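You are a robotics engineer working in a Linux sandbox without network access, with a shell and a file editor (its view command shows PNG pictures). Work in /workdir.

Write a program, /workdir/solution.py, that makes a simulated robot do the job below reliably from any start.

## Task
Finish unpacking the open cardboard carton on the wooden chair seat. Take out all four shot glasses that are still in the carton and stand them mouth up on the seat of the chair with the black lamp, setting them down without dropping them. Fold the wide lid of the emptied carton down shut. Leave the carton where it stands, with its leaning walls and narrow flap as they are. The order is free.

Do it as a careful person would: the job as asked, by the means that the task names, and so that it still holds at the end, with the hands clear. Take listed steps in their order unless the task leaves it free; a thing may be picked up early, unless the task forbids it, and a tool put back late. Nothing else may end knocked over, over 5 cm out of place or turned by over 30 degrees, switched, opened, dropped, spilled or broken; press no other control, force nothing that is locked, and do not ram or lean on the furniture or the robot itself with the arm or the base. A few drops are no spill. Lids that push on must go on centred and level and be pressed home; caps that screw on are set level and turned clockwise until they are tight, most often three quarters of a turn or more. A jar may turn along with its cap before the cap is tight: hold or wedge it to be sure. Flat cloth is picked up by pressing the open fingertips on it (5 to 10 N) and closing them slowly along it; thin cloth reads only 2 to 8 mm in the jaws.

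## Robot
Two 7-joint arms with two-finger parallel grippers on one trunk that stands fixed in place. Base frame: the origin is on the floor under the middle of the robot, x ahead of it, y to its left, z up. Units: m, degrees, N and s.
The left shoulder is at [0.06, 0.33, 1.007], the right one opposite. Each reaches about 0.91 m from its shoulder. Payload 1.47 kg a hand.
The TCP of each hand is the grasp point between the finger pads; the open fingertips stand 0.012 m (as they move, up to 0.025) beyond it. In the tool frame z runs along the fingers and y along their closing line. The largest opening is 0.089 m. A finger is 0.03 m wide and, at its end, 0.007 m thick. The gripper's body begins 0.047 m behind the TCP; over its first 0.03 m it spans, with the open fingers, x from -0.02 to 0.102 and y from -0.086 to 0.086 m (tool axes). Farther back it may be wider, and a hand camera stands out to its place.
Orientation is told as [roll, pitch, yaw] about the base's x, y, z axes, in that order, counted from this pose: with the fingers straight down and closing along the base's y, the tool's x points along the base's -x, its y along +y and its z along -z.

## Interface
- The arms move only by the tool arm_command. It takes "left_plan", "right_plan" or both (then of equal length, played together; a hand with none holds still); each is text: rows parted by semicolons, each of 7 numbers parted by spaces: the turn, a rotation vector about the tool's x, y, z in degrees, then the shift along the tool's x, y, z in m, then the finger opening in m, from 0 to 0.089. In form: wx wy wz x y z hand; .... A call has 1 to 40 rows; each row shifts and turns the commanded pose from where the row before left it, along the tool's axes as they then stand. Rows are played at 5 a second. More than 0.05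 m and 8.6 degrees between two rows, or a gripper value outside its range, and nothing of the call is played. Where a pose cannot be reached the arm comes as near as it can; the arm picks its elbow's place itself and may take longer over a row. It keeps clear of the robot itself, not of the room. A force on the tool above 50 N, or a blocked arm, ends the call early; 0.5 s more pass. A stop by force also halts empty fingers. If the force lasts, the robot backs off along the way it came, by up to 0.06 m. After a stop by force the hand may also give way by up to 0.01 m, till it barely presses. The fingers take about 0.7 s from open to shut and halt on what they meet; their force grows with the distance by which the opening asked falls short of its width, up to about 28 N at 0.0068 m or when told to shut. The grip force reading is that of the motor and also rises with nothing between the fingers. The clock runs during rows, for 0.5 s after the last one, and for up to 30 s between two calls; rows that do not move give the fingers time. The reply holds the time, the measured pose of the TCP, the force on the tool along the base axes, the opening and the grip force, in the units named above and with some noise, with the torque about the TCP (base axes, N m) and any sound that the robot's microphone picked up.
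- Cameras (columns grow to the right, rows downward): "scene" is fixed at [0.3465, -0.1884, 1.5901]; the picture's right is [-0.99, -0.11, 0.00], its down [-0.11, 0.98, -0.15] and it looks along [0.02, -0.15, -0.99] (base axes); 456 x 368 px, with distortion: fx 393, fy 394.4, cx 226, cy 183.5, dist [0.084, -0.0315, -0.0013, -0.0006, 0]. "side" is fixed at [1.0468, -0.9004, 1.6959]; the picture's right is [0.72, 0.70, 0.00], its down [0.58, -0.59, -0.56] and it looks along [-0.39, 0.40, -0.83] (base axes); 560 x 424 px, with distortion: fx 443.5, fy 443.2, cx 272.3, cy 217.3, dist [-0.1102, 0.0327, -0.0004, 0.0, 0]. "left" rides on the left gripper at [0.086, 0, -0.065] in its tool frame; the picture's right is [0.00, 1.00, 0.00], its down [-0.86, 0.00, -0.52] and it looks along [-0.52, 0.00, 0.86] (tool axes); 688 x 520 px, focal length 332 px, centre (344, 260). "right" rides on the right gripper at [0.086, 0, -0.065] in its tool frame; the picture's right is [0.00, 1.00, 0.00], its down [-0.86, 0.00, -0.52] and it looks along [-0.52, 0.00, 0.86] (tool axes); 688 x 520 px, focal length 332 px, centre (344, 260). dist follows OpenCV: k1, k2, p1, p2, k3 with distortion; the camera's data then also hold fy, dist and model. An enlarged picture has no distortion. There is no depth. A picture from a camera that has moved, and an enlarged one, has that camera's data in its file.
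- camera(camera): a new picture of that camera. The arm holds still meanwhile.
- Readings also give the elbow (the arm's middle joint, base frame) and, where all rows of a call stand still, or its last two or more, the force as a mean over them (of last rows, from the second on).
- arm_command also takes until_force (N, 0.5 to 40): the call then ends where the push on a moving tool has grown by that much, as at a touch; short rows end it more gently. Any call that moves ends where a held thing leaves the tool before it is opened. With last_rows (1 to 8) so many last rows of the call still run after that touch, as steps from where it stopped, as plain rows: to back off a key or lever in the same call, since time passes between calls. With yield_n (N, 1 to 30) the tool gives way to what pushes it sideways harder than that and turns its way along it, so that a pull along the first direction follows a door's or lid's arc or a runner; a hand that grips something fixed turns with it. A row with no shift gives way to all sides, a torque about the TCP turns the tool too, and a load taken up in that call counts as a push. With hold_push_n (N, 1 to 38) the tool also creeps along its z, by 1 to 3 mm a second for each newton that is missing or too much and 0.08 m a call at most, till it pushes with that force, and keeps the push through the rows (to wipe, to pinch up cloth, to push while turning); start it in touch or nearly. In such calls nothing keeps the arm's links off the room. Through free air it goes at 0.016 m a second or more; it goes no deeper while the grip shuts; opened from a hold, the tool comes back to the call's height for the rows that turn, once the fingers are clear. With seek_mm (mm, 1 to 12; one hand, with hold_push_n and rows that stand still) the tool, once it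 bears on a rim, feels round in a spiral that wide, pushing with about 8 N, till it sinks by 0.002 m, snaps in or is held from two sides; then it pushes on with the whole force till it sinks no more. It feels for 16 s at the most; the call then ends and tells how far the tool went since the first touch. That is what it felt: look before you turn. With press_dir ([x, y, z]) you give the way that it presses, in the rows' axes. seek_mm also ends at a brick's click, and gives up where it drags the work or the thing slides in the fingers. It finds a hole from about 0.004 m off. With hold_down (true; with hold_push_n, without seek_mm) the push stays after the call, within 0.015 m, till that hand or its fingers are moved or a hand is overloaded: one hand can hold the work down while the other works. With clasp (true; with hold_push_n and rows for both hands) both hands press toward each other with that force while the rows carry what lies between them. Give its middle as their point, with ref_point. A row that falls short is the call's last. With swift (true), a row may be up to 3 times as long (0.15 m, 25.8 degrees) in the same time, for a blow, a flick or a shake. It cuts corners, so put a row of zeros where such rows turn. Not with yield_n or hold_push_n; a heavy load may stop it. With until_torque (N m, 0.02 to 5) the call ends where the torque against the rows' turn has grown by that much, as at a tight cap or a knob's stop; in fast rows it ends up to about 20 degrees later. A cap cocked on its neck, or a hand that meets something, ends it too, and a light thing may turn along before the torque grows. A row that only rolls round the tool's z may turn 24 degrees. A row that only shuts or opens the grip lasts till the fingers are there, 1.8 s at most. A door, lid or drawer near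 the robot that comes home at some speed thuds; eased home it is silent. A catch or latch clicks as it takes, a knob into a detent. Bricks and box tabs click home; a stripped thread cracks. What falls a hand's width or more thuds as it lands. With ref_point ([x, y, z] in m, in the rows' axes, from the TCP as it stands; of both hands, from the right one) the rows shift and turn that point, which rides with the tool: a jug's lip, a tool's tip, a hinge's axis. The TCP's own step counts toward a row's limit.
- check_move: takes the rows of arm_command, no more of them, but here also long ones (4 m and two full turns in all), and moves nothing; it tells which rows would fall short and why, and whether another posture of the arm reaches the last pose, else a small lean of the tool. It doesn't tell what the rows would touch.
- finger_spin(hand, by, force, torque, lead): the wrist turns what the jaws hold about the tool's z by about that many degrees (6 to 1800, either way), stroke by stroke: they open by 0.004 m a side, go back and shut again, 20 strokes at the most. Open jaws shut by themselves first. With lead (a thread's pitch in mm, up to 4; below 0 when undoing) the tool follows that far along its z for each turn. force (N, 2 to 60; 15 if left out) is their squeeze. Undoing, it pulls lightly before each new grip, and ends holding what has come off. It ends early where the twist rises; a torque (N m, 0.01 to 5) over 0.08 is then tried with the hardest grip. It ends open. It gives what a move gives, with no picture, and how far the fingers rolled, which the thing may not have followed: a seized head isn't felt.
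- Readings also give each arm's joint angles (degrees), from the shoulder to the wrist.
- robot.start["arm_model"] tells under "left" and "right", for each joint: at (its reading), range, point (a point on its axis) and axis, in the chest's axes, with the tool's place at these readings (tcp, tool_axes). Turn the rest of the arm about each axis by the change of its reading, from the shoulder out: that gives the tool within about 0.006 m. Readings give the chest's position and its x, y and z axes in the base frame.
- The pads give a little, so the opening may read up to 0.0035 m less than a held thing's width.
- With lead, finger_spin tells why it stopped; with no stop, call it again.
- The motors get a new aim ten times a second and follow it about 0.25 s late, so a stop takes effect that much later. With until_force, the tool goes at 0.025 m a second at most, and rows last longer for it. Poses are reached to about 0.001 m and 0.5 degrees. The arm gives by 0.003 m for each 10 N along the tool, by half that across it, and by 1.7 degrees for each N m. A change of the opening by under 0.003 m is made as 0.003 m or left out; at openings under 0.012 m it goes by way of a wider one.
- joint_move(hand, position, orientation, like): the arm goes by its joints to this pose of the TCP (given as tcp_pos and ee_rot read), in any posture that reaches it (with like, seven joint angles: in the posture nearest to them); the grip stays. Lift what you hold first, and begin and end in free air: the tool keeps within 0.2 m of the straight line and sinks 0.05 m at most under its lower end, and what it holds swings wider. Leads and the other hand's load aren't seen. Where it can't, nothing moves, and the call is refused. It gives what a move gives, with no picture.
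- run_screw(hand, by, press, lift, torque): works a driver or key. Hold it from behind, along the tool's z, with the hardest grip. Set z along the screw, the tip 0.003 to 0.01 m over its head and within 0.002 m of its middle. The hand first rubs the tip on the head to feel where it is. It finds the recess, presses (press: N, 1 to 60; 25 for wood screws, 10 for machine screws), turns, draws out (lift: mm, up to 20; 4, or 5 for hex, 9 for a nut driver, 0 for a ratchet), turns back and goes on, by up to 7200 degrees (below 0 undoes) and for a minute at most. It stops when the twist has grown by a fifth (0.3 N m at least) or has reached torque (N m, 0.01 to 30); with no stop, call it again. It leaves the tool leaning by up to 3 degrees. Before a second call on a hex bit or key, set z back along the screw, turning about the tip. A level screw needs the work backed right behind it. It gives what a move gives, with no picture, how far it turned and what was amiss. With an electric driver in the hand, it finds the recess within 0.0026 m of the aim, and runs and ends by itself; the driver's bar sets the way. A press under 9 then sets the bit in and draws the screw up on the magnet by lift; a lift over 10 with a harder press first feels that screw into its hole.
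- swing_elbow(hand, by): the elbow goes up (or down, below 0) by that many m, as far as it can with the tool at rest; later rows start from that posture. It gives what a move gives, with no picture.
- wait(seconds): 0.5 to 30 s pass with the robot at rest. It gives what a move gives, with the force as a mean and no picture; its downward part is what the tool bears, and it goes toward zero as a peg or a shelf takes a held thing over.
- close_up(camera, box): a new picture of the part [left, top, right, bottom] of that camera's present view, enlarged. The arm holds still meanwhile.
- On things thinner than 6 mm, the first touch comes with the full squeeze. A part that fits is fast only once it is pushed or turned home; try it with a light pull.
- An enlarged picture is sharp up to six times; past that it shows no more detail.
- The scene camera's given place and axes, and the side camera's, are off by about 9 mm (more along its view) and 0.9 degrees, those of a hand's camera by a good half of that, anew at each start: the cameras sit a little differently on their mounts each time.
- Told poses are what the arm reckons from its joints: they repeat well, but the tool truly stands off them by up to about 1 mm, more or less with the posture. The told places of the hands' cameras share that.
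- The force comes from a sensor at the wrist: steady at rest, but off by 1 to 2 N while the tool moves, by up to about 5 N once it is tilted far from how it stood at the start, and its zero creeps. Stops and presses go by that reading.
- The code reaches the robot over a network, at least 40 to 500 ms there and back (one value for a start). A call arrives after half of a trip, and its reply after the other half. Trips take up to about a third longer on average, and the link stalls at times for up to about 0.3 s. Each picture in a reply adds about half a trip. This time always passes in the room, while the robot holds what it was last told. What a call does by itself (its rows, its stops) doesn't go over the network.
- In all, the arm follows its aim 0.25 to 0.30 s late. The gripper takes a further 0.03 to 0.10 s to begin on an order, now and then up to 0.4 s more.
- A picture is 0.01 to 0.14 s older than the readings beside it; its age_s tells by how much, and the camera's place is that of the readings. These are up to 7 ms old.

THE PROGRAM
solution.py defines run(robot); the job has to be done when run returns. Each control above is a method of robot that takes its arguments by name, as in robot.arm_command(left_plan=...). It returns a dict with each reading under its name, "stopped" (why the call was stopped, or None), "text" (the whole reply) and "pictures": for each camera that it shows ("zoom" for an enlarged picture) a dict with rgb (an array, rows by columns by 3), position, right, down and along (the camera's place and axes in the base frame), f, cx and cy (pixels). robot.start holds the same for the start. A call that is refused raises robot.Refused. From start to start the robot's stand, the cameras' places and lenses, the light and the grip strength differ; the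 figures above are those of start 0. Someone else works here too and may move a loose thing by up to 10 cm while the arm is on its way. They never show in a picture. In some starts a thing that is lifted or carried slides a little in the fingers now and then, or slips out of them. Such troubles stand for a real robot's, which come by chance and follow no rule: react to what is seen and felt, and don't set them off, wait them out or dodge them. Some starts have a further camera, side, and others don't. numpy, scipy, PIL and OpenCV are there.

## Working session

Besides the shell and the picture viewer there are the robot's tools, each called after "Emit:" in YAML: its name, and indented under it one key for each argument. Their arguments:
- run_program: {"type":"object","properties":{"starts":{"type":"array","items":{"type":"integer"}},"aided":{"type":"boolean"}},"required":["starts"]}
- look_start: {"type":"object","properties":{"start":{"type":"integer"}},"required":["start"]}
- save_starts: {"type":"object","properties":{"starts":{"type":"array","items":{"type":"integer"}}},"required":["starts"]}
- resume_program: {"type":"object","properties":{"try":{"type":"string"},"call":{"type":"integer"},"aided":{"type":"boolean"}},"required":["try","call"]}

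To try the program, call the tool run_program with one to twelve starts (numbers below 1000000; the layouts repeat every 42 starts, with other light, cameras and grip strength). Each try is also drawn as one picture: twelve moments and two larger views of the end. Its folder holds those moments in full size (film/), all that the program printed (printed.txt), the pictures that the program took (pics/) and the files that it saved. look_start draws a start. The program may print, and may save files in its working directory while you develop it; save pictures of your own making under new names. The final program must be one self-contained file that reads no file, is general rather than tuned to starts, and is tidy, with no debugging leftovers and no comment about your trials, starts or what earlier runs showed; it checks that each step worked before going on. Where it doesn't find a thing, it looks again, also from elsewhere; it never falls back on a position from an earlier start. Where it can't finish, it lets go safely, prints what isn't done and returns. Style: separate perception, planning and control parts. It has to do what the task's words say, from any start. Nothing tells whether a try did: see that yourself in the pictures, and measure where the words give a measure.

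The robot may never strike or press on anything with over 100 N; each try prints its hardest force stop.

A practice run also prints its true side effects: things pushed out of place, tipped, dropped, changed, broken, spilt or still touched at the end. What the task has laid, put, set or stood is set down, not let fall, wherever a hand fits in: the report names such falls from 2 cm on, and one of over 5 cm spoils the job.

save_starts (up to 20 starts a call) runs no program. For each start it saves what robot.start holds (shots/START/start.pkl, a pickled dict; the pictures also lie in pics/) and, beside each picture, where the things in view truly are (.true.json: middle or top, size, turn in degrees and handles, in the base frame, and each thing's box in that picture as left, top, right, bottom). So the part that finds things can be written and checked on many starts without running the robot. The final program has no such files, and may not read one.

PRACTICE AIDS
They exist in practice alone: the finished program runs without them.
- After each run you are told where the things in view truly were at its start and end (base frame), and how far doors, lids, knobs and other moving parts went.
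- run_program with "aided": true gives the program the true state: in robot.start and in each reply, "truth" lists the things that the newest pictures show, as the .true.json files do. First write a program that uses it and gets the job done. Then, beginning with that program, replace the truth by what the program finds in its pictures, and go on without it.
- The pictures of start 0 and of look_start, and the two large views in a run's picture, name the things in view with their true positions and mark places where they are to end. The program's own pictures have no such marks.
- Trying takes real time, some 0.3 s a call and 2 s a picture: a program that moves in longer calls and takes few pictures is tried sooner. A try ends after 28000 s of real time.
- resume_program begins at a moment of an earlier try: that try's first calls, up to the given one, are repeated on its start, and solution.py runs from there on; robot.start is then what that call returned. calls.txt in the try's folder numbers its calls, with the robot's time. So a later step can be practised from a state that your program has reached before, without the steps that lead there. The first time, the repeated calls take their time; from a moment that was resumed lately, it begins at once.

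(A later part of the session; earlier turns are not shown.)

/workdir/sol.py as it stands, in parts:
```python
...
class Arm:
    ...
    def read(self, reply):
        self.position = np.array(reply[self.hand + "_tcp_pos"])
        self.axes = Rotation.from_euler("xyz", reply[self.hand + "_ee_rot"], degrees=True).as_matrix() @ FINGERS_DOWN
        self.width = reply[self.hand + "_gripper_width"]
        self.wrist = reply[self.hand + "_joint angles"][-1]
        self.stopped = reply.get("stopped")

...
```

Emit:
run_program:
  starts: [126,127,128,129,130,131,132,133,134,135,141,144]

```text
start 126: the program ran to its end; ended at 209 s after 123 calls; force stops 0; side effects: none; picture: runs/022_start126/film.png
truly, at the start (base frame, m): shot glass middle [0.339, -0.195, 0.484], turned 93.0 degrees; right chair seat top [0.51, -0.585, 0.45], turned -90.0 degrees; shot glass middle [0.389, -0.35, 0.484], turned -132.0 degrees; shot glass middle [0.391, -0.247, 0.484], turned 102.0 degrees; shot glass middle [0.336, -0.298, 0.484], turned 94.0 degrees; chair carton lid middle [0.484, -0.275, 0.581], turned to 72.0 degrees (shut 0.0, open 100.0); chair carton slotted tuck middle [0.224, -0.27, 0.537], turned to 0.0 degrees (shut 0.0, open 80.0); chair carton top flap middle [0.24, -0.27, 0.514], turned to 100.0 degrees (shut 0.0, open 100.0); chair carton front wall middle [0.285, -0.271, 0.475], turned to 45.0 degrees (shut 0.0, open 90.0); chair carton middle [0.39, -0.273, 0.483], turned -91.0 degrees; lamp head middle [0.579, -0.719, 0.862], turned to -0.1 degrees (shut -20.0, open 70.0); chair carton back wall middle [0.48, -0.275, 0.485], turned to 14.0 degrees (shut 0.0, open 90.0); left wooden chair middle [0.578, -0.124, 0.467], turned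 -90.0 degrees
truly, at the end (base frame, m): shot glass middle [0.371, -0.445, 0.482], turned 93.0 degrees; right chair seat top [0.51, -0.585, 0.45], turned -90.0 degrees; shot glass middle [0.369, -0.628, 0.482], turned -136.0 degrees; shot glass middle [0.367, -0.504, 0.482], turned 94.0 degrees; shot glass middle [0.37, -0.567, 0.482], turned 94.0 degrees; chair carton lid middle [0.427, -0.274, 0.533], turned to -0.0 degrees (shut 0.0, open 100.0); chair carton slotted tuck middle [0.223, -0.269, 0.536], turned to 0.0 degrees (shut 0.0, open 80.0); chair carton top flap middle [0.239, -0.27, 0.513], turned to 100.4 degrees (shut 0.0, open 100.0); chair carton middle [0.39, -0.273, 0.483], turned -91.0 degrees; chair carton front wall middle [0.285, -0.271, 0.475], turned to 45.7 degrees (shut 0.0, open 90.0); chair carton back wall middle [0.479, -0.275, 0.485], turned to 13.5 degrees (shut 0.0, open 90.0); left wooden chair middle [0.578, -0.124, 0.467], turned -90.0 degrees
truly, parts that move: chair carton lid turns from 0 (shut) to 100 (open) degrees: 72 at the start, -0 to 72 on the way, -0 at the end; chair carton slotted tuck turns from 0 (shut) to 80 (open) degrees: 0 at the start, 0 to 0 on the way, 0 at the end; chair carton top flap turns from 0 (shut) to 100 (open) degrees: 100 at the start, 100 to 100.4 on the way, 100.4 at the end; chair carton front wall turns from 0 (shut) to 90 (open) degrees: 45 at the start, 45 to 45.7 on the way, 45.7 at the end; lamp head turns from -20 (shut) to 70 (open) degrees: -0.1 at the start, -0.1 to -0.1 on the way, -0.1 at the end; chair carton back wall turns from 0 (shut) to 90 (open) degrees: 14 at the start, 13.5 to 14.1 on the way, 13.5 at the end; lamp button slides from 0 (shut) to 2 (open) mm: -0 at the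 start, -0 to -0 on the way, -0 at the end; shelf carton front wall turns from 0 (shut) to 90 (open) degrees: -0 at the start, -0 to -0 on the way, -0 at the end
Done.

start 127: the program ran to its end; ended at 230 s after 119 calls; force stops 0; side effects: none; picture: runs/022_start127/film.png
truly, at the start (base frame, m): shot glass middle [0.377, 0.031, 0.484], turned 138.0 degrees; right chair seat top [0.774, -0.123, 0.45], turned -45.0 degrees; shot glass middle [0.522, -0.043, 0.484], turned -87.0 degrees; shot glass middle [0.451, 0.031, 0.484], turned 147.0 degrees; shot glass middle [0.448, -0.043, 0.484], turned 139.0 degrees; chair carton lid middle [0.536, 0.077, 0.581], turned to 72.0 degrees (shut 0.0, open 100.0); left wooden chair middle [0.496, 0.25, 0.467], turned -45.0 degrees; chair carton slotted tuck middle [0.349, -0.102, 0.537], turned to 0.0 degrees (shut 0.0, open 80.0); lamp head middle [0.918, -0.169, 0.862], turned to -0.1 degrees (shut -20.0, open 70.0); chair carton back wall middle [0.534, 0.074, 0.485], turned to 14.0 degrees (shut 0.0, open 90.0); chair carton top flap middle [0.361, -0.091, 0.514], turned to 100.0 degrees (shut 0.0, open 100.0); chair carton front wall middle [0.393, -0.06, 0.475], turned to 45.0 degrees (shut 0.0, open 90.0); chair carton middle [0.469, 0.012, 0.483], turned -46.0 degrees; lamp button middle [0.969, -0.118, 0.869], slid to -0.0 (shut 0.0, open 0.002)
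truly, at the end (base frame, m): shot glass middle [0.572, -0.123, 0.482], turned 137.0 degrees; right chair seat top [0.774, -0.123, 0.45], turned -45.0 degrees; shot glass middle [0.702, -0.251, 0.482], turned -81.0 degrees; shot glass middle [0.613, -0.167, 0.482], turned 151.0 degrees; shot glass middle [0.66, -0.207, 0.482], turned 138.0 degrees; chair carton lid middle [0.495, 0.037, 0.533], turned to -0.0 degrees (shut 0.0, open 100.0); chair carton slotted tuck middle [0.348, -0.103, 0.536], turned to 0.0 degrees (shut 0.0, open 80.0); chair carton top flap middle [0.36, -0.092, 0.512], turned to 100.5 degrees (shut 0.0, open 100.0); chair carton middle [0.469, 0.012, 0.483], turned -46.0 degrees; chair carton front wall middle [0.393, -0.06, 0.475], turned to 45.9 degrees (shut 0.0, open 90.0); chair carton back wall middle [0.533, 0.074, 0.485], turned to 13.2 degrees (shut 0.0, open 90.0); left wooden chair middle [0.496, 0.25, 0.467], turned -45.0 degrees
truly, parts that move: chair carton lid turns from 0 (shut) to 100 (open) degrees: 72 at the start, -0 to 72 on the way, -0 at the end; chair carton slotted tuck turns from 0 (shut) to 80 (open) degrees: 0 at the start, 0 to 0 on the way, 0 at the end; lamp head turns from -20 (shut) to 70 (open) degrees: -0.1 at the start, -0.1 to -0.1 on the way, -0.1 at the end; chair carton back wall turns from 0 (shut) to 90 (open) degrees: 14 at the start, 13.2 to 14.1 on the way, 13.2 at the end; chair carton top flap turns from 0 (shut) to 100 (open) degrees: 100 at the start, 100 to 100.5 on the way, 100.5 at the end; chair carton front wall turns from 0 (shut) to 90 (open) degrees: 45 at the start, 45 to 45.9 on the way, 45.9 at the end; lamp button slides from 0 (shut) to 2 (open) mm: -0 at the start, -0 to -0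 on the way, -0 at the end; shelf carton front wall turns from 0 (shut) to 90 (open) degrees: -0 at the start, -0 to -0 on the way, -0 at the end
Done.

start 128: the program ran to its end; ended at 204 s after 121 calls; force stops 0; side effects: none; picture: runs/022_start128/film.png
truly, at the start (base frame, m): shot glass middle [0.342, 0.067, 0.484], turned 138.0 degrees; right chair seat top [0.739, -0.088, 0.45], turned -45.0 degrees; shot glass middle [0.487, -0.008, 0.484], turned -87.0 degrees; shot glass middle [0.416, 0.066, 0.484], turned 147.0 degrees; shot glass middle [0.413, -0.008, 0.484], turned 139.0 degrees; chair carton lid middle [0.501, 0.112, 0.581], turned to 72.0 degrees (shut 0.0, open 100.0); lamp head middle [0.883, -0.134, 0.862], turned to -0.1 degrees (shut -20.0, open 70.0); chair carton back wall middle [0.498, 0.11, 0.485], turned to 14.0 degrees (shut 0.0, open 90.0); lamp button middle [0.934, -0.083, 0.869], slid to -0.0 (shut 0.0, open 0.002); chair carton slotted tuck middle [0.314, -0.067, 0.537], turned to 0.0 degrees (shut 0.0, open 80.0); chair carton middle [0.433, 0.048, 0.483], turned -46.0 degrees; chair carton top flap middle [0.325, -0.056, 0.514], turned to 100.0 degrees (shut 0.0, open 100.0); left wooden chair middle [0.461, 0.286, 0.467], turned -45.0 degrees; chair carton front wall middle [0.358, -0.025, 0.475], turned to 45.0 degrees (shut 0.0, open 90.0)
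truly, at the end (base frame, m): shot glass middle [0.537, -0.089, 0.482], turned 139.0 degrees; right chair seat top [0.739, -0.088, 0.45], turned -45.0 degrees; shot glass middle [0.665, -0.216, 0.482], turned -80.0 degrees; shot glass middle [0.58, -0.131, 0.482], turned 142.0 degrees; shot glass middle [0.626, -0.174, 0.482], turned 137.0 degrees; chair carton lid middle [0.459, 0.072, 0.532], turned to -0.0 degrees (shut 0.0, open 100.0); chair carton slotted tuck middle [0.313, -0.068, 0.536], turned to 0.0 degrees (shut 0.0, open 80.0); chair carton top flap middle [0.325, -0.057, 0.513], turned to 100.4 degrees (shut 0.0, open 100.0); chair carton middle [0.433, 0.048, 0.483], turned -46.0 degrees; chair carton front wall middle [0.358, -0.025, 0.475], turned to 45.8 degrees (shut 0.0, open 90.0); chair carton back wall middle [0.498, 0.109, 0.485], turned to 12.6 degrees (shut 0.0, open 90.0); left wooden chair middle [0.461, 0.286, 0.467], turned -45.0 degrees
truly, parts that move: chair carton lid turns from 0 (shut) to 100 (open) degrees: 72 at the start, -0 to 72 on the way, -0 at the end; lamp head turns from -20 (shut) to 70 (open) degrees: -0.1 at the start, -0.1 to -0.1 on the way, -0.1 at the end; chair carton back wall turns from 0 (shut) to 90 (open) degrees: 14 at the start, 12.6 to 14.1 on the way, 12.6 at the end; lamp button slides from 0 (shut) to 2 (open) mm: -0 at the start, -0 to -0 on the way, -0 at the end; chair carton slotted tuck turns from 0 (shut) to 80 (open) degrees: 0 at the start, 0 to 0 on the way, 0 at the end; chair carton top flap turns from 0 (shut) to 100 (open) degrees: 100 at the start, 100 to 100.4 on the way, 100.4 at the end; chair carton front wall turns from 0 (shut) to 90 (open) degrees: 45 at the start, 45 to 45.8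 on the way, 45.8 at the end; shelf carton front wall turns from 0 (shut) to 90 (open) degrees: -0 at the start, -0 to -0 on the way, -0 at the end
Done.

start 129: the program ran to its end; ended at 252 s after 123 calls; force stops 0; side effects: none; picture: runs/022_start129/film.png
truly, at the start (base frame, m): shot glass middle [0.339, -0.195, 0.484], turned 93.0 degrees; right chair seat top [0.51, -0.585, 0.45], turned -90.0 degrees; shot glass middle [0.389, -0.35, 0.484], turned -132.0 degrees; shot glass middle [0.391, -0.247, 0.484], turned 102.0 degrees; shot glass middle [0.336, -0.298, 0.484], turned 94.0 degrees; chair carton lid middle [0.484, -0.275, 0.581], turned to 72.0 degrees (shut 0.0, open 100.0); chair carton slotted tuck middle [0.224, -0.27, 0.537], turned to 0.0 degrees (shut 0.0, open 80.0); chair carton top flap middle [0.24, -0.27, 0.514], turned to 100.0 degrees (shut 0.0, open 100.0); chair carton front wall middle [0.285, -0.271, 0.475], turned to 45.0 degrees (shut 0.0, open 90.0); chair carton middle [0.39, -0.273, 0.483], turned -91.0 degrees; chair carton back wall middle [0.48, -0.275, 0.485], turned to 14.0 degrees (shut 0.0, open 90.0); lamp head middle [0.58, -0.719, 0.862], turned to -0.1 degrees (shut -20.0, open 70.0); left wooden chair middle [0.578, -0.124, 0.467], turned -90.0 degrees
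truly, at the end (base frame, m): shot glass middle [0.367, -0.443, 0.482], turned 94.0 degrees; right chair seat top [0.51, -0.585, 0.45], turned -90.0 degrees; shot glass middle [0.364, -0.628, 0.482], turned -126.0 degrees; shot glass middle [0.366, -0.505, 0.482], turned 94.0 degrees; shot glass middle [0.366, -0.567, 0.482], turned 94.0 degrees; chair carton lid middle [0.425, -0.274, 0.532], turned to -0.0 degrees (shut 0.0, open 100.0); chair carton slotted tuck middle [0.223, -0.269, 0.536], turned to 0.0 degrees (shut 0.0, open 80.0); chair carton top flap middle [0.239, -0.27, 0.513], turned to 100.5 degrees (shut 0.0, open 100.0); chair carton middle [0.39, -0.273, 0.483], turned -91.0 degrees; chair carton front wall middle [0.285, -0.271, 0.475], turned to 45.8 degrees (shut 0.0, open 90.0); chair carton back wall middle [0.479, -0.275, 0.485], turned to 12.6 degrees (shut 0.0, open 90.0); left wooden chair middle [0.578, -0.124, 0.467], turned -90.0 degrees
truly, parts that move: chair carton lid turns from 0 (shut) to 100 (open) degrees: 72 at the start, -0 to 72 on the way, -0 at the end; chair carton slotted tuck turns from 0 (shut) to 80 (open) degrees: 0 at the start, 0 to 0 on the way, 0 at the end; chair carton top flap turns from 0 (shut) to 100 (open) degrees: 100 at the start, 100 to 100.5 on the way, 100.5 at the end; chair carton front wall turns from 0 (shut) to 90 (open) degrees: 45 at the start, 45 to 45.8 on the way, 45.8 at the end; chair carton back wall turns from 0 (shut) to 90 (open) degrees: 14 at the start, 12.6 to 14.1 on the way, 12.6 at the end; lamp head turns from -20 (shut) to 70 (open) degrees: -0.1 at the start, -0.1 to -0.1 on the way, -0.1 at the end; lamp button slides from 0 (shut) to 2 (open) mm: -0 at the start, -0 to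 -0 on the way, -0 at the end; shelf carton front wall turns from 0 (shut) to 90 (open) degrees: -0 at the start, -0 to -0 on the way, -0 at the end
Done.

start 130: the program ran to its end; ended at 204 s after 119 calls; force stops 0; side effects: none; picture: runs/022_start130/film.png
truly, at the start (base frame, m): shot glass middle [0.377, 0.031, 0.484], turned 138.0 degrees; right chair seat top [0.774, -0.123, 0.45], turned -45.0 degrees; shot glass middle [0.522, -0.043, 0.484], turned -87.0 degrees; shot glass middle [0.451, 0.031, 0.484], turned 147.0 degrees; shot glass middle [0.448, -0.043, 0.484], turned 139.0 degrees; chair carton lid middle [0.536, 0.077, 0.581], turned to 72.0 degrees (shut 0.0, open 100.0); left wooden chair middle [0.496, 0.25, 0.467], turned -45.0 degrees; lamp head middle [0.918, -0.169, 0.862], turned to -0.1 degrees (shut -20.0, open 70.0); chair carton back wall middle [0.534, 0.074, 0.485], turned to 14.0 degrees (shut 0.0, open 90.0); chair carton slotted tuck middle [0.349, -0.102, 0.537], turned to 0.0 degrees (shut 0.0, open 80.0); chair carton middle [0.469, 0.012, 0.483], turned -46.0 degrees; lamp button middle [0.969, -0.118, 0.869], slid to -0.0 (shut 0.0, open 0.002); chair carton top flap middle [0.361, -0.091, 0.514], turned to 100.0 degrees (shut 0.0, open 100.0); chair carton front wall middle [0.393, -0.06, 0.475], turned to 45.0 degrees (shut 0.0, open 90.0)
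truly, at the end (base frame, m): shot glass middle [0.575, -0.125, 0.482], turned 137.0 degrees; right chair seat top [0.774, -0.123, 0.45], turned -45.0 degrees; shot glass middle [0.705, -0.249, 0.482], turned -80.0 degrees; shot glass middle [0.618, -0.167, 0.482], turned 143.0 degrees; shot glass middle [0.662, -0.208, 0.482], turned 138.0 degrees; chair carton lid middle [0.496, 0.038, 0.533], turned to -0.0 degrees (shut 0.0, open 100.0); chair carton slotted tuck middle [0.348, -0.103, 0.536], turned to 0.0 degrees (shut 0.0, open 80.0); chair carton top flap middle [0.36, -0.092, 0.513], turned to 100.5 degrees (shut 0.0, open 100.0); chair carton middle [0.469, 0.012, 0.483], turned -46.0 degrees; chair carton front wall middle [0.393, -0.06, 0.475], turned to 45.8 degrees (shut 0.0, open 90.0); chair carton back wall middle [0.534, 0.074, 0.485], turned to 13.7 degrees (shut 0.0, open 90.0); left wooden chair middle [0.496, 0.25, 0.467], turned -45.0 degrees
truly, parts that move: chair carton lid turns from 0 (shut) to 100 (open) degrees: 72 at the start, -0 to 72 on the way, -0 at the end; lamp head turns from -20 (shut) to 70 (open) degrees: -0.1 at the start, -0.1 to -0.1 on the way, -0.1 at the end; chair carton back wall turns from 0 (shut) to 90 (open) degrees: 14 at the start, 13.7 to 14.1 on the way, 13.7 at the end; chair carton slotted tuck turns from 0 (shut) to 80 (open) degrees: 0 at the start, 0 to 0 on the way, 0 at the end; lamp button slides from 0 (shut) to 2 (open) mm: -0 at the start, -0 to -0 on the way, -0 at the end; chair carton top flap turns from 0 (shut) to 100 (open) degrees: 100 at the start, 100 to 100.5 on the way, 100.5 at the end; chair carton front wall turns from 0 (shut) to 90 (open) degrees: 45 at the start, 45 to 45.8 on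 the way, 45.8 at the end; shelf carton front wall turns from 0 (shut) to 90 (open) degrees: -0 at the start, -0 to -0 on the way, -0 at the end
Done.

start 131: the program ran to its end; ended at 234 s after 121 calls; force stops 0; side effects: none; picture: runs/022_start131/film.png
truly, at the start (base frame, m): shot glass middle [0.342, 0.067, 0.484], turned 138.0 degrees; right chair seat top [0.739, -0.088, 0.45], turned -45.0 degrees; shot glass middle [0.487, -0.008, 0.484], turned -87.0 degrees; shot glass middle [0.416, 0.066, 0.484], turned 147.0 degrees; shot glass middle [0.413, -0.008, 0.484], turned 139.0 degrees; chair carton lid middle [0.501, 0.112, 0.581], turned to 72.0 degrees (shut 0.0, open 100.0); lamp head middle [0.883, -0.134, 0.862], turned to -0.1 degrees (shut -20.0, open 70.0); left wooden chair middle [0.461, 0.286, 0.467], turned -45.0 degrees; chair carton slotted tuck middle [0.314, -0.067, 0.537], turned to 0.0 degrees (shut 0.0, open 80.0); lamp button middle [0.934, -0.083, 0.869], slid to -0.0 (shut 0.0, open 0.002); chair carton back wall middle [0.498, 0.11, 0.485], turned to 14.0 degrees (shut 0.0, open 90.0); chair carton top flap middle [0.325, -0.056, 0.514], turned to 100.0 degrees (shut 0.0, open 100.0); chair carton front wall middle [0.358, -0.025, 0.475], turned to 45.0 degrees (shut 0.0, open 90.0); chair carton middle [0.433, 0.048, 0.483], turned -46.0 degrees
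truly, at the end (base frame, m): shot glass middle [0.538, -0.087, 0.482], turned 138.0 degrees; right chair seat top [0.739, -0.088, 0.45], turned -45.0 degrees; shot glass middle [0.667, -0.215, 0.482], turned -76.0 degrees; shot glass middle [0.581, -0.131, 0.482], turned 160.0 degrees; shot glass middle [0.626, -0.172, 0.482], turned 138.0 degrees; chair carton lid middle [0.459, 0.073, 0.533], turned to -0.0 degrees (shut 0.0, open 100.0); chair carton slotted tuck middle [0.313, -0.068, 0.536], turned to 0.0 degrees (shut 0.0, open 80.0); chair carton top flap middle [0.325, -0.057, 0.513], turned to 100.5 degrees (shut 0.0, open 100.0); chair carton middle [0.433, 0.048, 0.483], turned -46.0 degrees; chair carton front wall middle [0.358, -0.025, 0.475], turned to 45.8 degrees (shut 0.0, open 90.0); chair carton back wall middle [0.498, 0.109, 0.485], turned to 13.2 degrees (shut 0.0, open 90.0); left wooden chair middle [0.461, 0.286, 0.467], turned -45.0 degrees
truly, parts that move: chair carton lid turns from 0 (shut) to 100 (open) degrees: 72 at the start, -0 to 72 on the way, -0 at the end; lamp head turns from -20 (shut) to 70 (open) degrees: -0.1 at the start, -0.1 to -0.1 on the way, -0.1 at the end; chair carton slotted tuck turns from 0 (shut) to 80 (open) degrees: 0 at the start, 0 to 0 on the way, 0 at the end; lamp button slides from 0 (shut) to 2 (open) mm: -0 at the start, -0 to -0 on the way, -0 at the end; chair carton back wall turns from 0 (shut) to 90 (open) degrees: 14 at the start, 13.2 to 14.1 on the way, 13.2 at the end; chair carton top flap turns from 0 (shut) to 100 (open) degrees: 100 at the start, 100 to 100.5 on the way, 100.5 at the end; chair carton front wall turns from 0 (shut) to 90 (open) degrees: 45 at the start, 45 to 45.8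 on the way, 45.8 at the end; shelf carton front wall turns from 0 (shut) to 90 (open) degrees: -0 at the start, -0 to -0 on the way, -0 at the end
Done.

start 132: the program ran to its end; ended at 219 s after 123 calls; force stops 0; side effects: none; picture: runs/022_start132/film.png
truly, at the start (base frame, m): shot glass middle [0.339, -0.195, 0.484], turned 93.0 degrees; right chair seat top [0.51, -0.585, 0.45], turned -90.0 degrees; shot glass middle [0.389, -0.35, 0.484], turned -132.0 degrees; shot glass middle [0.391, -0.247, 0.484], turned 102.0 degrees; shot glass middle [0.336, -0.298, 0.484], turned 94.0 degrees; chair carton lid middle [0.484, -0.275, 0.581], turned to 72.0 degrees (shut 0.0, open 100.0); lamp head middle [0.579, -0.719, 0.862], turned to -0.1 degrees (shut -20.0, open 70.0); chair carton slotted tuck middle [0.224, -0.27, 0.537], turned to 0.0 degrees (shut 0.0, open 80.0); chair carton top flap middle [0.24, -0.27, 0.514], turned to 100.0 degrees (shut 0.0, open 100.0); chair carton middle [0.39, -0.273, 0.483], turned -91.0 degrees; chair carton back wall middle [0.48, -0.275, 0.485], turned to 14.0 degrees (shut 0.0, open 90.0); chair carton front wall middle [0.285, -0.271, 0.475], turned to 45.0 degrees (shut 0.0, open 90.0); lamp button middle [0.651, -0.719, 0.869], slid to -0.0 (shut 0.0, open 0.002); left wooden chair middle [0.578, -0.124, 0.467], turned -90.0 degrees
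truly, at the end (base frame, m): shot glass middle [0.367, -0.444, 0.482], turned 94.0 degrees; right chair seat top [0.51, -0.585, 0.45], turned -90.0 degrees; shot glass middle [0.367, -0.628, 0.482], turned -126.0 degrees; shot glass middle [0.367, -0.505, 0.482], turned 104.0 degrees; shot glass middle [0.367, -0.566, 0.482], turned 94.0 degrees; chair carton lid middle [0.426, -0.274, 0.532], turned to -0.0 degrees (shut 0.0, open 100.0); chair carton slotted tuck middle [0.223, -0.27, 0.536], turned to 0.0 degrees (shut 0.0, open 80.0); chair carton top flap middle [0.239, -0.27, 0.513], turned to 100.5 degrees (shut 0.0, open 100.0); chair carton middle [0.39, -0.273, 0.483], turned -91.0 degrees; chair carton front wall middle [0.285, -0.271, 0.475], turned to 45.8 degrees (shut 0.0, open 90.0); chair carton back wall middle [0.479, -0.275, 0.485], turned to 12.7 degrees (shut 0.0, open 90.0); left wooden chair middle [0.578, -0.124, 0.467], turned -90.0 degrees
truly, parts that move: chair carton lid turns from 0 (shut) to 100 (open) degrees: 72 at the start, -0 to 72 on the way, -0 at the end; lamp head turns from -20 (shut) to 70 (open) degrees: -0.1 at the start, -0.1 to -0.1 on the way, -0.1 at the end; chair carton slotted tuck turns from 0 (shut) to 80 (open) degrees: 0 at the start, 0 to 0 on the way, 0 at the end; chair carton top flap turns from 0 (shut) to 100 (open) degrees: 100 at the start, 100 to 100.5 on the way, 100.5 at the end; chair carton back wall turns from 0 (shut) to 90 (open) degrees: 14 at the start, 12.7 to 14.1 on the way, 12.7 at the end; chair carton front wall turns from 0 (shut) to 90 (open) degrees: 45 at the start, 45 to 45.8 on the way, 45.8 at the end; lamp button slides from 0 (shut) to 2 (open) mm: -0 at the start, -0 to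 -0 on the way, -0 at the end; shelf carton front wall turns from 0 (shut) to 90 (open) degrees: -0 at the start, -0 to -0 on the way, -0 at the end
Done.

start 133: the program ran to its end; ended at 222 s after 119 calls; force stops 0; side effects: none; picture: runs/022_start133/film.png
truly, at the start (base frame, m): shot glass middle [0.377, 0.031, 0.484], turned 138.0 degrees; right chair seat top [0.774, -0.123, 0.45], turned -45.0 degrees; shot glass middle [0.522, -0.043, 0.484], turned -87.0 degrees; shot glass middle [0.451, 0.031, 0.484], turned 147.0 degrees; shot glass middle [0.448, -0.043, 0.484], turned 139.0 degrees; chair carton lid middle [0.536, 0.077, 0.581], turned to 72.0 degrees (shut 0.0, open 100.0); chair carton slotted tuck middle [0.349, -0.102, 0.537], turned to 0.0 degrees (shut 0.0, open 80.0); chair carton top flap middle [0.361, -0.091, 0.514], turned to 100.0 degrees (shut 0.0, open 100.0); left wooden chair middle [0.496, 0.25, 0.467], turned -45.0 degrees; chair carton front wall middle [0.393, -0.06, 0.475], turned to 45.0 degrees (shut 0.0, open 90.0); chair carton back wall middle [0.534, 0.074, 0.485], turned to 14.0 degrees (shut 0.0, open 90.0); chair carton middle [0.469, 0.012, 0.483], turned -46.0 degrees
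truly, at the end (base frame, m): shot glass middle [0.573, -0.121, 0.482], turned 135.0 degrees; right chair seat top [0.774, -0.123, 0.45], turned -45.0 degrees; shot glass middle [0.707, -0.243, 0.482], turned -80.0 degrees; shot glass middle [0.617, -0.165, 0.482], turned 146.0 degrees; shot glass middle [0.659, -0.207, 0.482], turned 138.0 degrees; chair carton lid middle [0.495, 0.037, 0.533], turned to -0.0 degrees (shut 0.0, open 100.0); chair carton slotted tuck middle [0.348, -0.104, 0.536], turned to 0.0 degrees (shut 0.0, open 80.0); chair carton top flap middle [0.36, -0.092, 0.513], turned to 100.5 degrees (shut 0.0, open 100.0); chair carton middle [0.469, 0.012, 0.483], turned -46.0 degrees; chair carton front wall middle [0.393, -0.061, 0.475], turned to 45.8 degrees (shut 0.0, open 90.0); chair carton back wall middle [0.533, 0.074, 0.485], turned to 13.2 degrees (shut 0.0, open 90.0); left wooden chair middle [0.496, 0.25, 0.467], turned -45.0 degrees
truly, parts that move: chair carton lid turns from 0 (shut) to 100 (open) degrees: 72 at the start, -0 to 72 on the way, -0 at the end; chair carton slotted tuck turns from 0 (shut) to 80 (open) degrees: 0 at the start, 0 to 0 on the way, 0 at the end; chair carton top flap turns from 0 (shut) to 100 (open) degrees: 100 at the start, 100 to 100.5 on the way, 100.5 at the end; chair carton front wall turns from 0 (shut) to 90 (open) degrees: 45 at the start, 45 to 45.8 on the way, 45.8 at the end; chair carton back wall turns from 0 (shut) to 90 (open) degrees: 14 at the start, 13.2 to 14.1 on the way, 13.2 at the end; lamp head turns from -20 (shut) to 70 (open) degrees: -0.1 at the start, -0.1 to -0.1 on the way, -0.1 at the end; lamp button slides from 0 (shut) to 2 (open) mm: -0 at the start, -0 to -0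 on the way, -0 at the end; shelf carton front wall turns from 0 (shut) to 90 (open) degrees: -0 at the start, -0 to -0 on the way, -0 at the end
Done.

start 134: the program ran to its end; ended at 200 s after 119 calls; force stops 0; side effects: none; picture: runs/022_start134/film.png
truly, at the start (base frame, m): shot glass middle [0.342, 0.067, 0.484], turned 138.0 degrees; right chair seat top [0.739, -0.088, 0.45], turned -45.0 degrees; shot glass middle [0.487, -0.008, 0.484], turned -87.0 degrees; shot glass middle [0.416, 0.066, 0.484], turned 147.0 degrees; shot glass middle [0.413, -0.008, 0.484], turned 139.0 degrees; chair carton lid middle [0.501, 0.112, 0.581], turned to 72.0 degrees (shut 0.0, open 100.0); lamp head middle [0.883, -0.134, 0.862], turned to -0.1 degrees (shut -20.0, open 70.0); lamp button middle [0.934, -0.083, 0.869], slid to -0.0 (shut 0.0, open 0.002); chair carton back wall middle [0.498, 0.11, 0.485], turned to 14.0 degrees (shut 0.0, open 90.0); chair carton middle [0.433, 0.048, 0.483], turned -46.0 degrees; chair carton slotted tuck middle [0.314, -0.067, 0.537], turned to 0.0 degrees (shut 0.0, open 80.0); chair carton top flap middle [0.325, -0.056, 0.514], turned to 100.0 degrees (shut 0.0, open 100.0); left wooden chair middle [0.461, 0.286, 0.467], turned -45.0 degrees; chair carton front wall middle [0.358, -0.025, 0.475], turned to 45.0 degrees (shut 0.0, open 90.0); woven tray middle [0.99, -0.396, 0.752], turned -43.0 degrees; right wooden chair middle [0.782, -0.032, 0.467], turned -45.0 degrees
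truly, at the end (base frame, m): shot glass middle [0.539, -0.088, 0.482], turned 138.0 degrees; right chair seat top [0.739, -0.088, 0.45], turned -45.0 degrees; shot glass middle [0.672, -0.22, 0.482], turned -82.0 degrees; shot glass middle [0.584, -0.134, 0.482], turned 140.0 degrees; shot glass middle [0.629, -0.175, 0.482], turned 137.0 degrees; chair carton lid middle [0.459, 0.071, 0.532], turned to -0.0 degrees (shut 0.0, open 100.0); chair carton slotted tuck middle [0.313, -0.068, 0.536], turned to 0.0 degrees (shut 0.0, open 80.0); chair carton top flap middle [0.325, -0.057, 0.513], turned to 100.4 degrees (shut 0.0, open 100.0); chair carton middle [0.434, 0.047, 0.483], turned -46.0 degrees; chair carton front wall middle [0.358, -0.025, 0.475], turned to 45.8 degrees (shut 0.0, open 90.0); chair carton back wall middle [0.498, 0.109, 0.485], turned to 12.3 degrees (shut 0.0, open 90.0); left wooden chair middle [0.461, 0.286, 0.467], turned -45.0 degrees
truly, parts that move: chair carton lid turns from 0 (shut) to 100 (open) degrees: 72 at the start, -0 to 72 on the way, -0 at the end; lamp head turns from -20 (shut) to 70 (open) degrees: -0.1 at the start, -0.1 to -0.1 on the way, -0.1 at the end; lamp button slides from 0 (shut) to 2 (open) mm: -0 at the start, -0 to -0 on the way, -0 at the end; chair carton back wall turns from 0 (shut) to 90 (open) degrees: 14 at the start, 12.3 to 14.1 on the way, 12.3 at the end; chair carton slotted tuck turns from 0 (shut) to 80 (open) degrees: 0 at the start, 0 to 0 on the way, 0 at the end; chair carton top flap turns from 0 (shut) to 100 (open) degrees: 100 at the start, 100 to 100.4 on the way, 100.4 at the end; chair carton front wall turns from 0 (shut) to 90 (open) degrees: 45 at the start, 45 to 45.8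 on the way, 45.8 at the end; shelf carton front wall turns from 0 (shut) to 90 (open) degrees: -0 at the start, -0 to -0 on the way, -0 at the end
Done.

start 135: the program ran to its end; ended at 221 s after 123 calls; force stops 0; side effects: none; picture: runs/022_start135/film.png
truly, at the start (base frame, m): shot glass middle [0.339, -0.195, 0.484], turned 93.0 degrees; right chair seat top [0.51, -0.585, 0.45], turned -90.0 degrees; shot glass middle [0.389, -0.35, 0.484], turned -132.0 degrees; shot glass middle [0.391, -0.247, 0.484], turned 102.0 degrees; shot glass middle [0.336, -0.298, 0.484], turned 94.0 degrees; chair carton lid middle [0.484, -0.275, 0.581], turned to 72.0 degrees (shut 0.0, open 100.0); lamp head middle [0.579, -0.719, 0.862], turned to -0.1 degrees (shut -20.0, open 70.0); lamp button middle [0.651, -0.719, 0.869], slid to -0.0 (shut 0.0, open 0.002); left wooden chair middle [0.578, -0.124, 0.467], turned -90.0 degrees; chair carton slotted tuck middle [0.224, -0.27, 0.537], turned to 0.0 degrees (shut 0.0, open 80.0); chair carton back wall middle [0.48, -0.275, 0.485], turned to 14.0 degrees (shut 0.0, open 90.0); chair carton top flap middle [0.24, -0.27, 0.514], turned to 100.0 degrees (shut 0.0, open 100.0); chair carton middle [0.39, -0.273, 0.483], turned -91.0 degrees; chair carton front wall middle [0.285, -0.271, 0.475], turned to 45.0 degrees (shut 0.0, open 90.0); right wooden chair middle [0.58, -0.576, 0.467], turned -90.0 degrees; work lamp middle [0.647, -0.672, 0.662], turned -90.0 degrees
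truly, at the end (base frame, m): shot glass middle [0.369, -0.444, 0.482], turned 92.0 degrees; right chair seat top [0.51, -0.585, 0.45], turned -90.0 degrees; shot glass middle [0.371, -0.636, 0.482], turned -126.0 degrees; shot glass middle [0.367, -0.51, 0.482], turned 105.0 degrees; shot glass middle [0.368, -0.576, 0.482], turned 94.0 degrees; chair carton lid middle [0.426, -0.274, 0.533], turned to -0.0 degrees (shut 0.0, open 100.0); chair carton slotted tuck middle [0.223, -0.269, 0.536], turned to 0.0 degrees (shut 0.0, open 80.0); chair carton top flap middle [0.239, -0.27, 0.513], turned to 100.4 degrees (shut 0.0, open 100.0); chair carton middle [0.39, -0.273, 0.483], turned -91.0 degrees; chair carton front wall middle [0.285, -0.271, 0.475], turned to 45.8 degrees (shut 0.0, open 90.0); chair carton back wall middle [0.479, -0.275, 0.485], turned to 13.4 degrees (shut 0.0, open 90.0); left wooden chair middle [0.578, -0.124, 0.467], turned -90.0 degrees
truly, parts that move: chair carton lid turns from 0 (shut) to 100 (open) degrees: 72 at the start, -0 to 72 on the way, -0 at the end; lamp head turns from -20 (shut) to 70 (open) degrees: -0.1 at the start, -0.1 to -0.1 on the way, -0.1 at the end; lamp button slides from 0 (shut) to 2 (open) mm: -0 at the start, -0 to -0 on the way, -0 at the end; chair carton slotted tuck turns from 0 (shut) to 80 (open) degrees: 0 at the start, 0 to 0 on the way, 0 at the end; chair carton back wall turns from 0 (shut) to 90 (open) degrees: 14 at the start, 13.4 to 14.1 on the way, 13.4 at the end; chair carton top flap turns from 0 (shut) to 100 (open) degrees: 100 at the start, 100 to 100.4 on the way, 100.4 at the end; chair carton front wall turns from 0 (shut) to 90 (open) degrees: 45 at the start, 45 to 45.8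 on the way, 45.8 at the end; shelf carton front wall turns from 0 (shut) to 90 (open) degrees: -0 at the start, -0 to -0 on the way, -0 at the end
Done.

start 141: the program ran to its end; ended at 222 s after 123 calls; force stops 0; side effects: none; picture: runs/022_start141/film.png
truly, at the start (base frame, m): shot glass middle [0.339, -0.195, 0.484], turned 93.0 degrees; right chair seat top [0.51, -0.585, 0.45], turned -90.0 degrees; shot glass middle [0.389, -0.35, 0.484], turned -132.0 degrees; shot glass middle [0.391, -0.247, 0.484], turned 102.0 degrees; shot glass middle [0.336, -0.298, 0.484], turned 94.0 degrees; chair carton lid middle [0.484, -0.275, 0.581], turned to 72.0 degrees (shut 0.0, open 100.0); lamp head middle [0.579, -0.719, 0.862], turned to -0.1 degrees (shut -20.0, open 70.0); lamp button middle [0.651, -0.719, 0.869], slid to -0.0 (shut 0.0, open 0.002); chair carton slotted tuck middle [0.224, -0.27, 0.537], turned to 0.0 degrees (shut 0.0, open 80.0); chair carton top flap middle [0.24, -0.27, 0.514], turned to 100.0 degrees (shut 0.0, open 100.0); chair carton back wall middle [0.48, -0.275, 0.485], turned to 14.0 degrees (shut 0.0, open 90.0); chair carton middle [0.39, -0.273, 0.483], turned -91.0 degrees; left wooden chair middle [0.578, -0.124, 0.467], turned -90.0 degrees; chair carton front wall middle [0.285, -0.271, 0.475], turned to 45.0 degrees (shut 0.0, open 90.0)
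truly, at the end (base frame, m): shot glass middle [0.368, -0.443, 0.482], turned 94.0 degrees; right chair seat top [0.51, -0.585, 0.45], turned -90.0 degrees; shot glass middle [0.37, -0.63, 0.482], turned -126.0 degrees; shot glass middle [0.367, -0.506, 0.482], turned 104.0 degrees; shot glass middle [0.37, -0.568, 0.482], turned 92.0 degrees; chair carton lid middle [0.426, -0.274, 0.533], turned to -0.0 degrees (shut 0.0, open 100.0); chair carton slotted tuck middle [0.223, -0.269, 0.536], turned to 0.0 degrees (shut 0.0, open 80.0); chair carton top flap middle [0.239, -0.27, 0.513], turned to 100.5 degrees (shut 0.0, open 100.0); chair carton middle [0.39, -0.273, 0.483], turned -91.0 degrees; chair carton front wall middle [0.285, -0.271, 0.475], turned to 45.8 degrees (shut 0.0, open 90.0); chair carton back wall middle [0.479, -0.275, 0.485], turned to 13.1 degrees (shut 0.0, open 90.0); left wooden chair middle [0.578, -0.124, 0.467], turned -90.0 degrees
truly, parts that move: chair carton lid turns from 0 (shut) to 100 (open) degrees: 72 at the start, -0 to 72 on the way, -0 at the end; lamp head turns from -20 (shut) to 70 (open) degrees: -0.1 at the start, -0.1 to -0.1 on the way, -0.1 at the end; lamp button slides from 0 (shut) to 2 (open) mm: -0 at the start, -0 to -0 on the way, -0 at the end; chair carton slotted tuck turns from 0 (shut) to 80 (open) degrees: 0 at the start, 0 to 0 on the way, 0 at the end; chair carton top flap turns from 0 (shut) to 100 (open) degrees: 100 at the start, 100 to 100.5 on the way, 100.5 at the end; chair carton back wall turns from 0 (shut) to 90 (open) degrees: 14 at the start, 13.1 to 14.1 on the way, 13.1 at the end; chair carton front wall turns from 0 (shut) to 90 (open) degrees: 45 at the start, 45 to 45.8 on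 the way, 45.8 at the end; shelf carton front wall turns from 0 (shut) to 90 (open) degrees: -0 at the start, -0 to -0 on the way, -0 at the end
Done.

start 144: the program ran to its end; ended at 234 s after 123 calls; force stops 0; side effects: none; picture: runs/022_start144/film.png
truly, at the start (base frame, m): shot glass middle [0.339, -0.195, 0.484], turned 93.0 degrees; right chair seat top [0.51, -0.585, 0.45], turned -90.0 degrees; shot glass middle [0.389, -0.35, 0.484], turned -132.0 degrees; shot glass middle [0.391, -0.247, 0.484], turned 102.0 degrees; shot glass middle [0.336, -0.298, 0.484], turned 94.0 degrees; chair carton lid middle [0.484, -0.275, 0.581], turned to 72.0 degrees (shut 0.0, open 100.0); lamp head middle [0.579, -0.719, 0.862], turned to -0.1 degrees (shut -20.0, open 70.0); chair carton slotted tuck middle [0.224, -0.27, 0.537], turned to 0.0 degrees (shut 0.0, open 80.0); chair carton top flap middle [0.24, -0.27, 0.514], turned to 100.0 degrees (shut 0.0, open 100.0); chair carton middle [0.39, -0.273, 0.483], turned -91.0 degrees; chair carton front wall middle [0.285, -0.271, 0.475], turned to 45.0 degrees (shut 0.0, open 90.0); chair carton back wall middle [0.48, -0.275, 0.485], turned to 14.0 degrees (shut 0.0, open 90.0); lamp button middle [0.651, -0.719, 0.869], slid to -0.0 (shut 0.0, open 0.002); left wooden chair middle [0.578, -0.124, 0.467], turned -90.0 degrees; right wooden chair middle [0.58, -0.576, 0.467], turned -90.0 degrees
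truly, at the end (base frame, m): shot glass middle [0.368, -0.446, 0.482], turned 93.0 degrees; right chair seat top [0.51, -0.585, 0.45], turned -90.0 degrees; shot glass middle [0.369, -0.625, 0.482], turned -126.0 degrees; shot glass middle [0.368, -0.505, 0.482], turned 97.0 degrees; shot glass middle [0.368, -0.565, 0.482], turned 94.0 degrees; chair carton lid middle [0.426, -0.274, 0.533], turned to -0.0 degrees (shut 0.0, open 100.0); chair carton slotted tuck middle [0.223, -0.27, 0.536], turned to 0.0 degrees (shut 0.0, open 80.0); chair carton top flap middle [0.239, -0.27, 0.513], turned to 100.5 degrees (shut 0.0, open 100.0); chair carton middle [0.39, -0.273, 0.483], turned -91.0 degrees; chair carton front wall middle [0.285, -0.271, 0.475], turned to 45.8 degrees (shut 0.0, open 90.0); chair carton back wall middle [0.479, -0.275, 0.485], turned to 13.3 degrees (shut 0.0, open 90.0); left wooden chair middle [0.578, -0.124, 0.467], turned -90.0 degrees
truly, parts that move: chair carton lid turns from 0 (shut) to 100 (open) degrees: 72 at the start, -0 to 72 on the way, -0 at the end; lamp head turns from -20 (shut) to 70 (open) degrees: -0.1 at the start, -0.1 to -0.1 on the way, -0.1 at the end; chair carton slotted tuck turns from 0 (shut) to 80 (open) degrees: 0 at the start, 0 to 0 on the way, 0 at the end; chair carton top flap turns from 0 (shut) to 100 (open) degrees: 100 at the start, 100 to 100.5 on the way, 100.5 at the end; chair carton front wall turns from 0 (shut) to 90 (open) degrees: 45 at the start, 45 to 45.8 on the way, 45.8 at the end; chair carton back wall turns from 0 (shut) to 90 (open) degrees: 14 at the start, 13.3 to 14.1 on the way, 13.3 at the end; lamp button slides from 0 (shut) to 2 (open) mm: -0 at the start, -0 to -0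 on the way, -0 at the end; shelf carton front wall turns from 0 (shut) to 90 (open) degrees: -0 at the start, -0 to -0 on the way, -0 at the end
Done.
```

View /workdir/runs/022_start134/film.png

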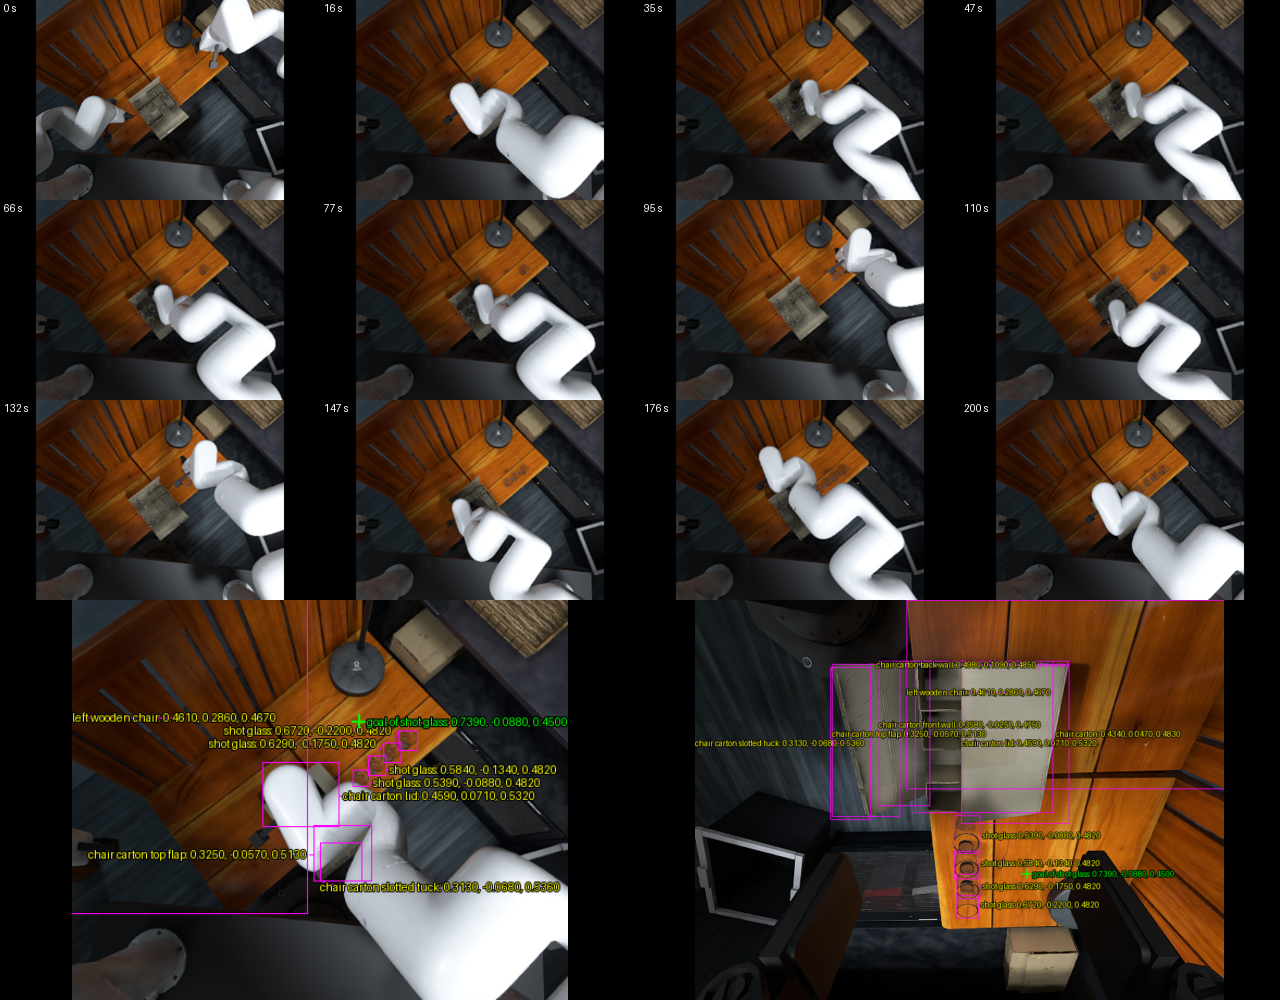

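```bash
cd /workdir && md5sum solution.py sol.py && wc -l solution.py && python3 -c "import ast;ast.parse(open('solution.py').read());print('parses')" && grep -nE "open\(|imwrite|pickle|truth|start ?[0-9]|debug|TODO" solution.py; ls runs | tail -14
```

```text
bbb138c5be9f0e784ff1efe775aedce0  solution.py
bbb138c5be9f0e784ff1efe775aedce0  sol.py
806 solution.py
parses
021_start305
021_start57
022_start126
022_start127
022_start128
022_start129
022_start130
022_start131
022_start132
022_start133
022_start134
022_start135
022_start141
022_start144
```

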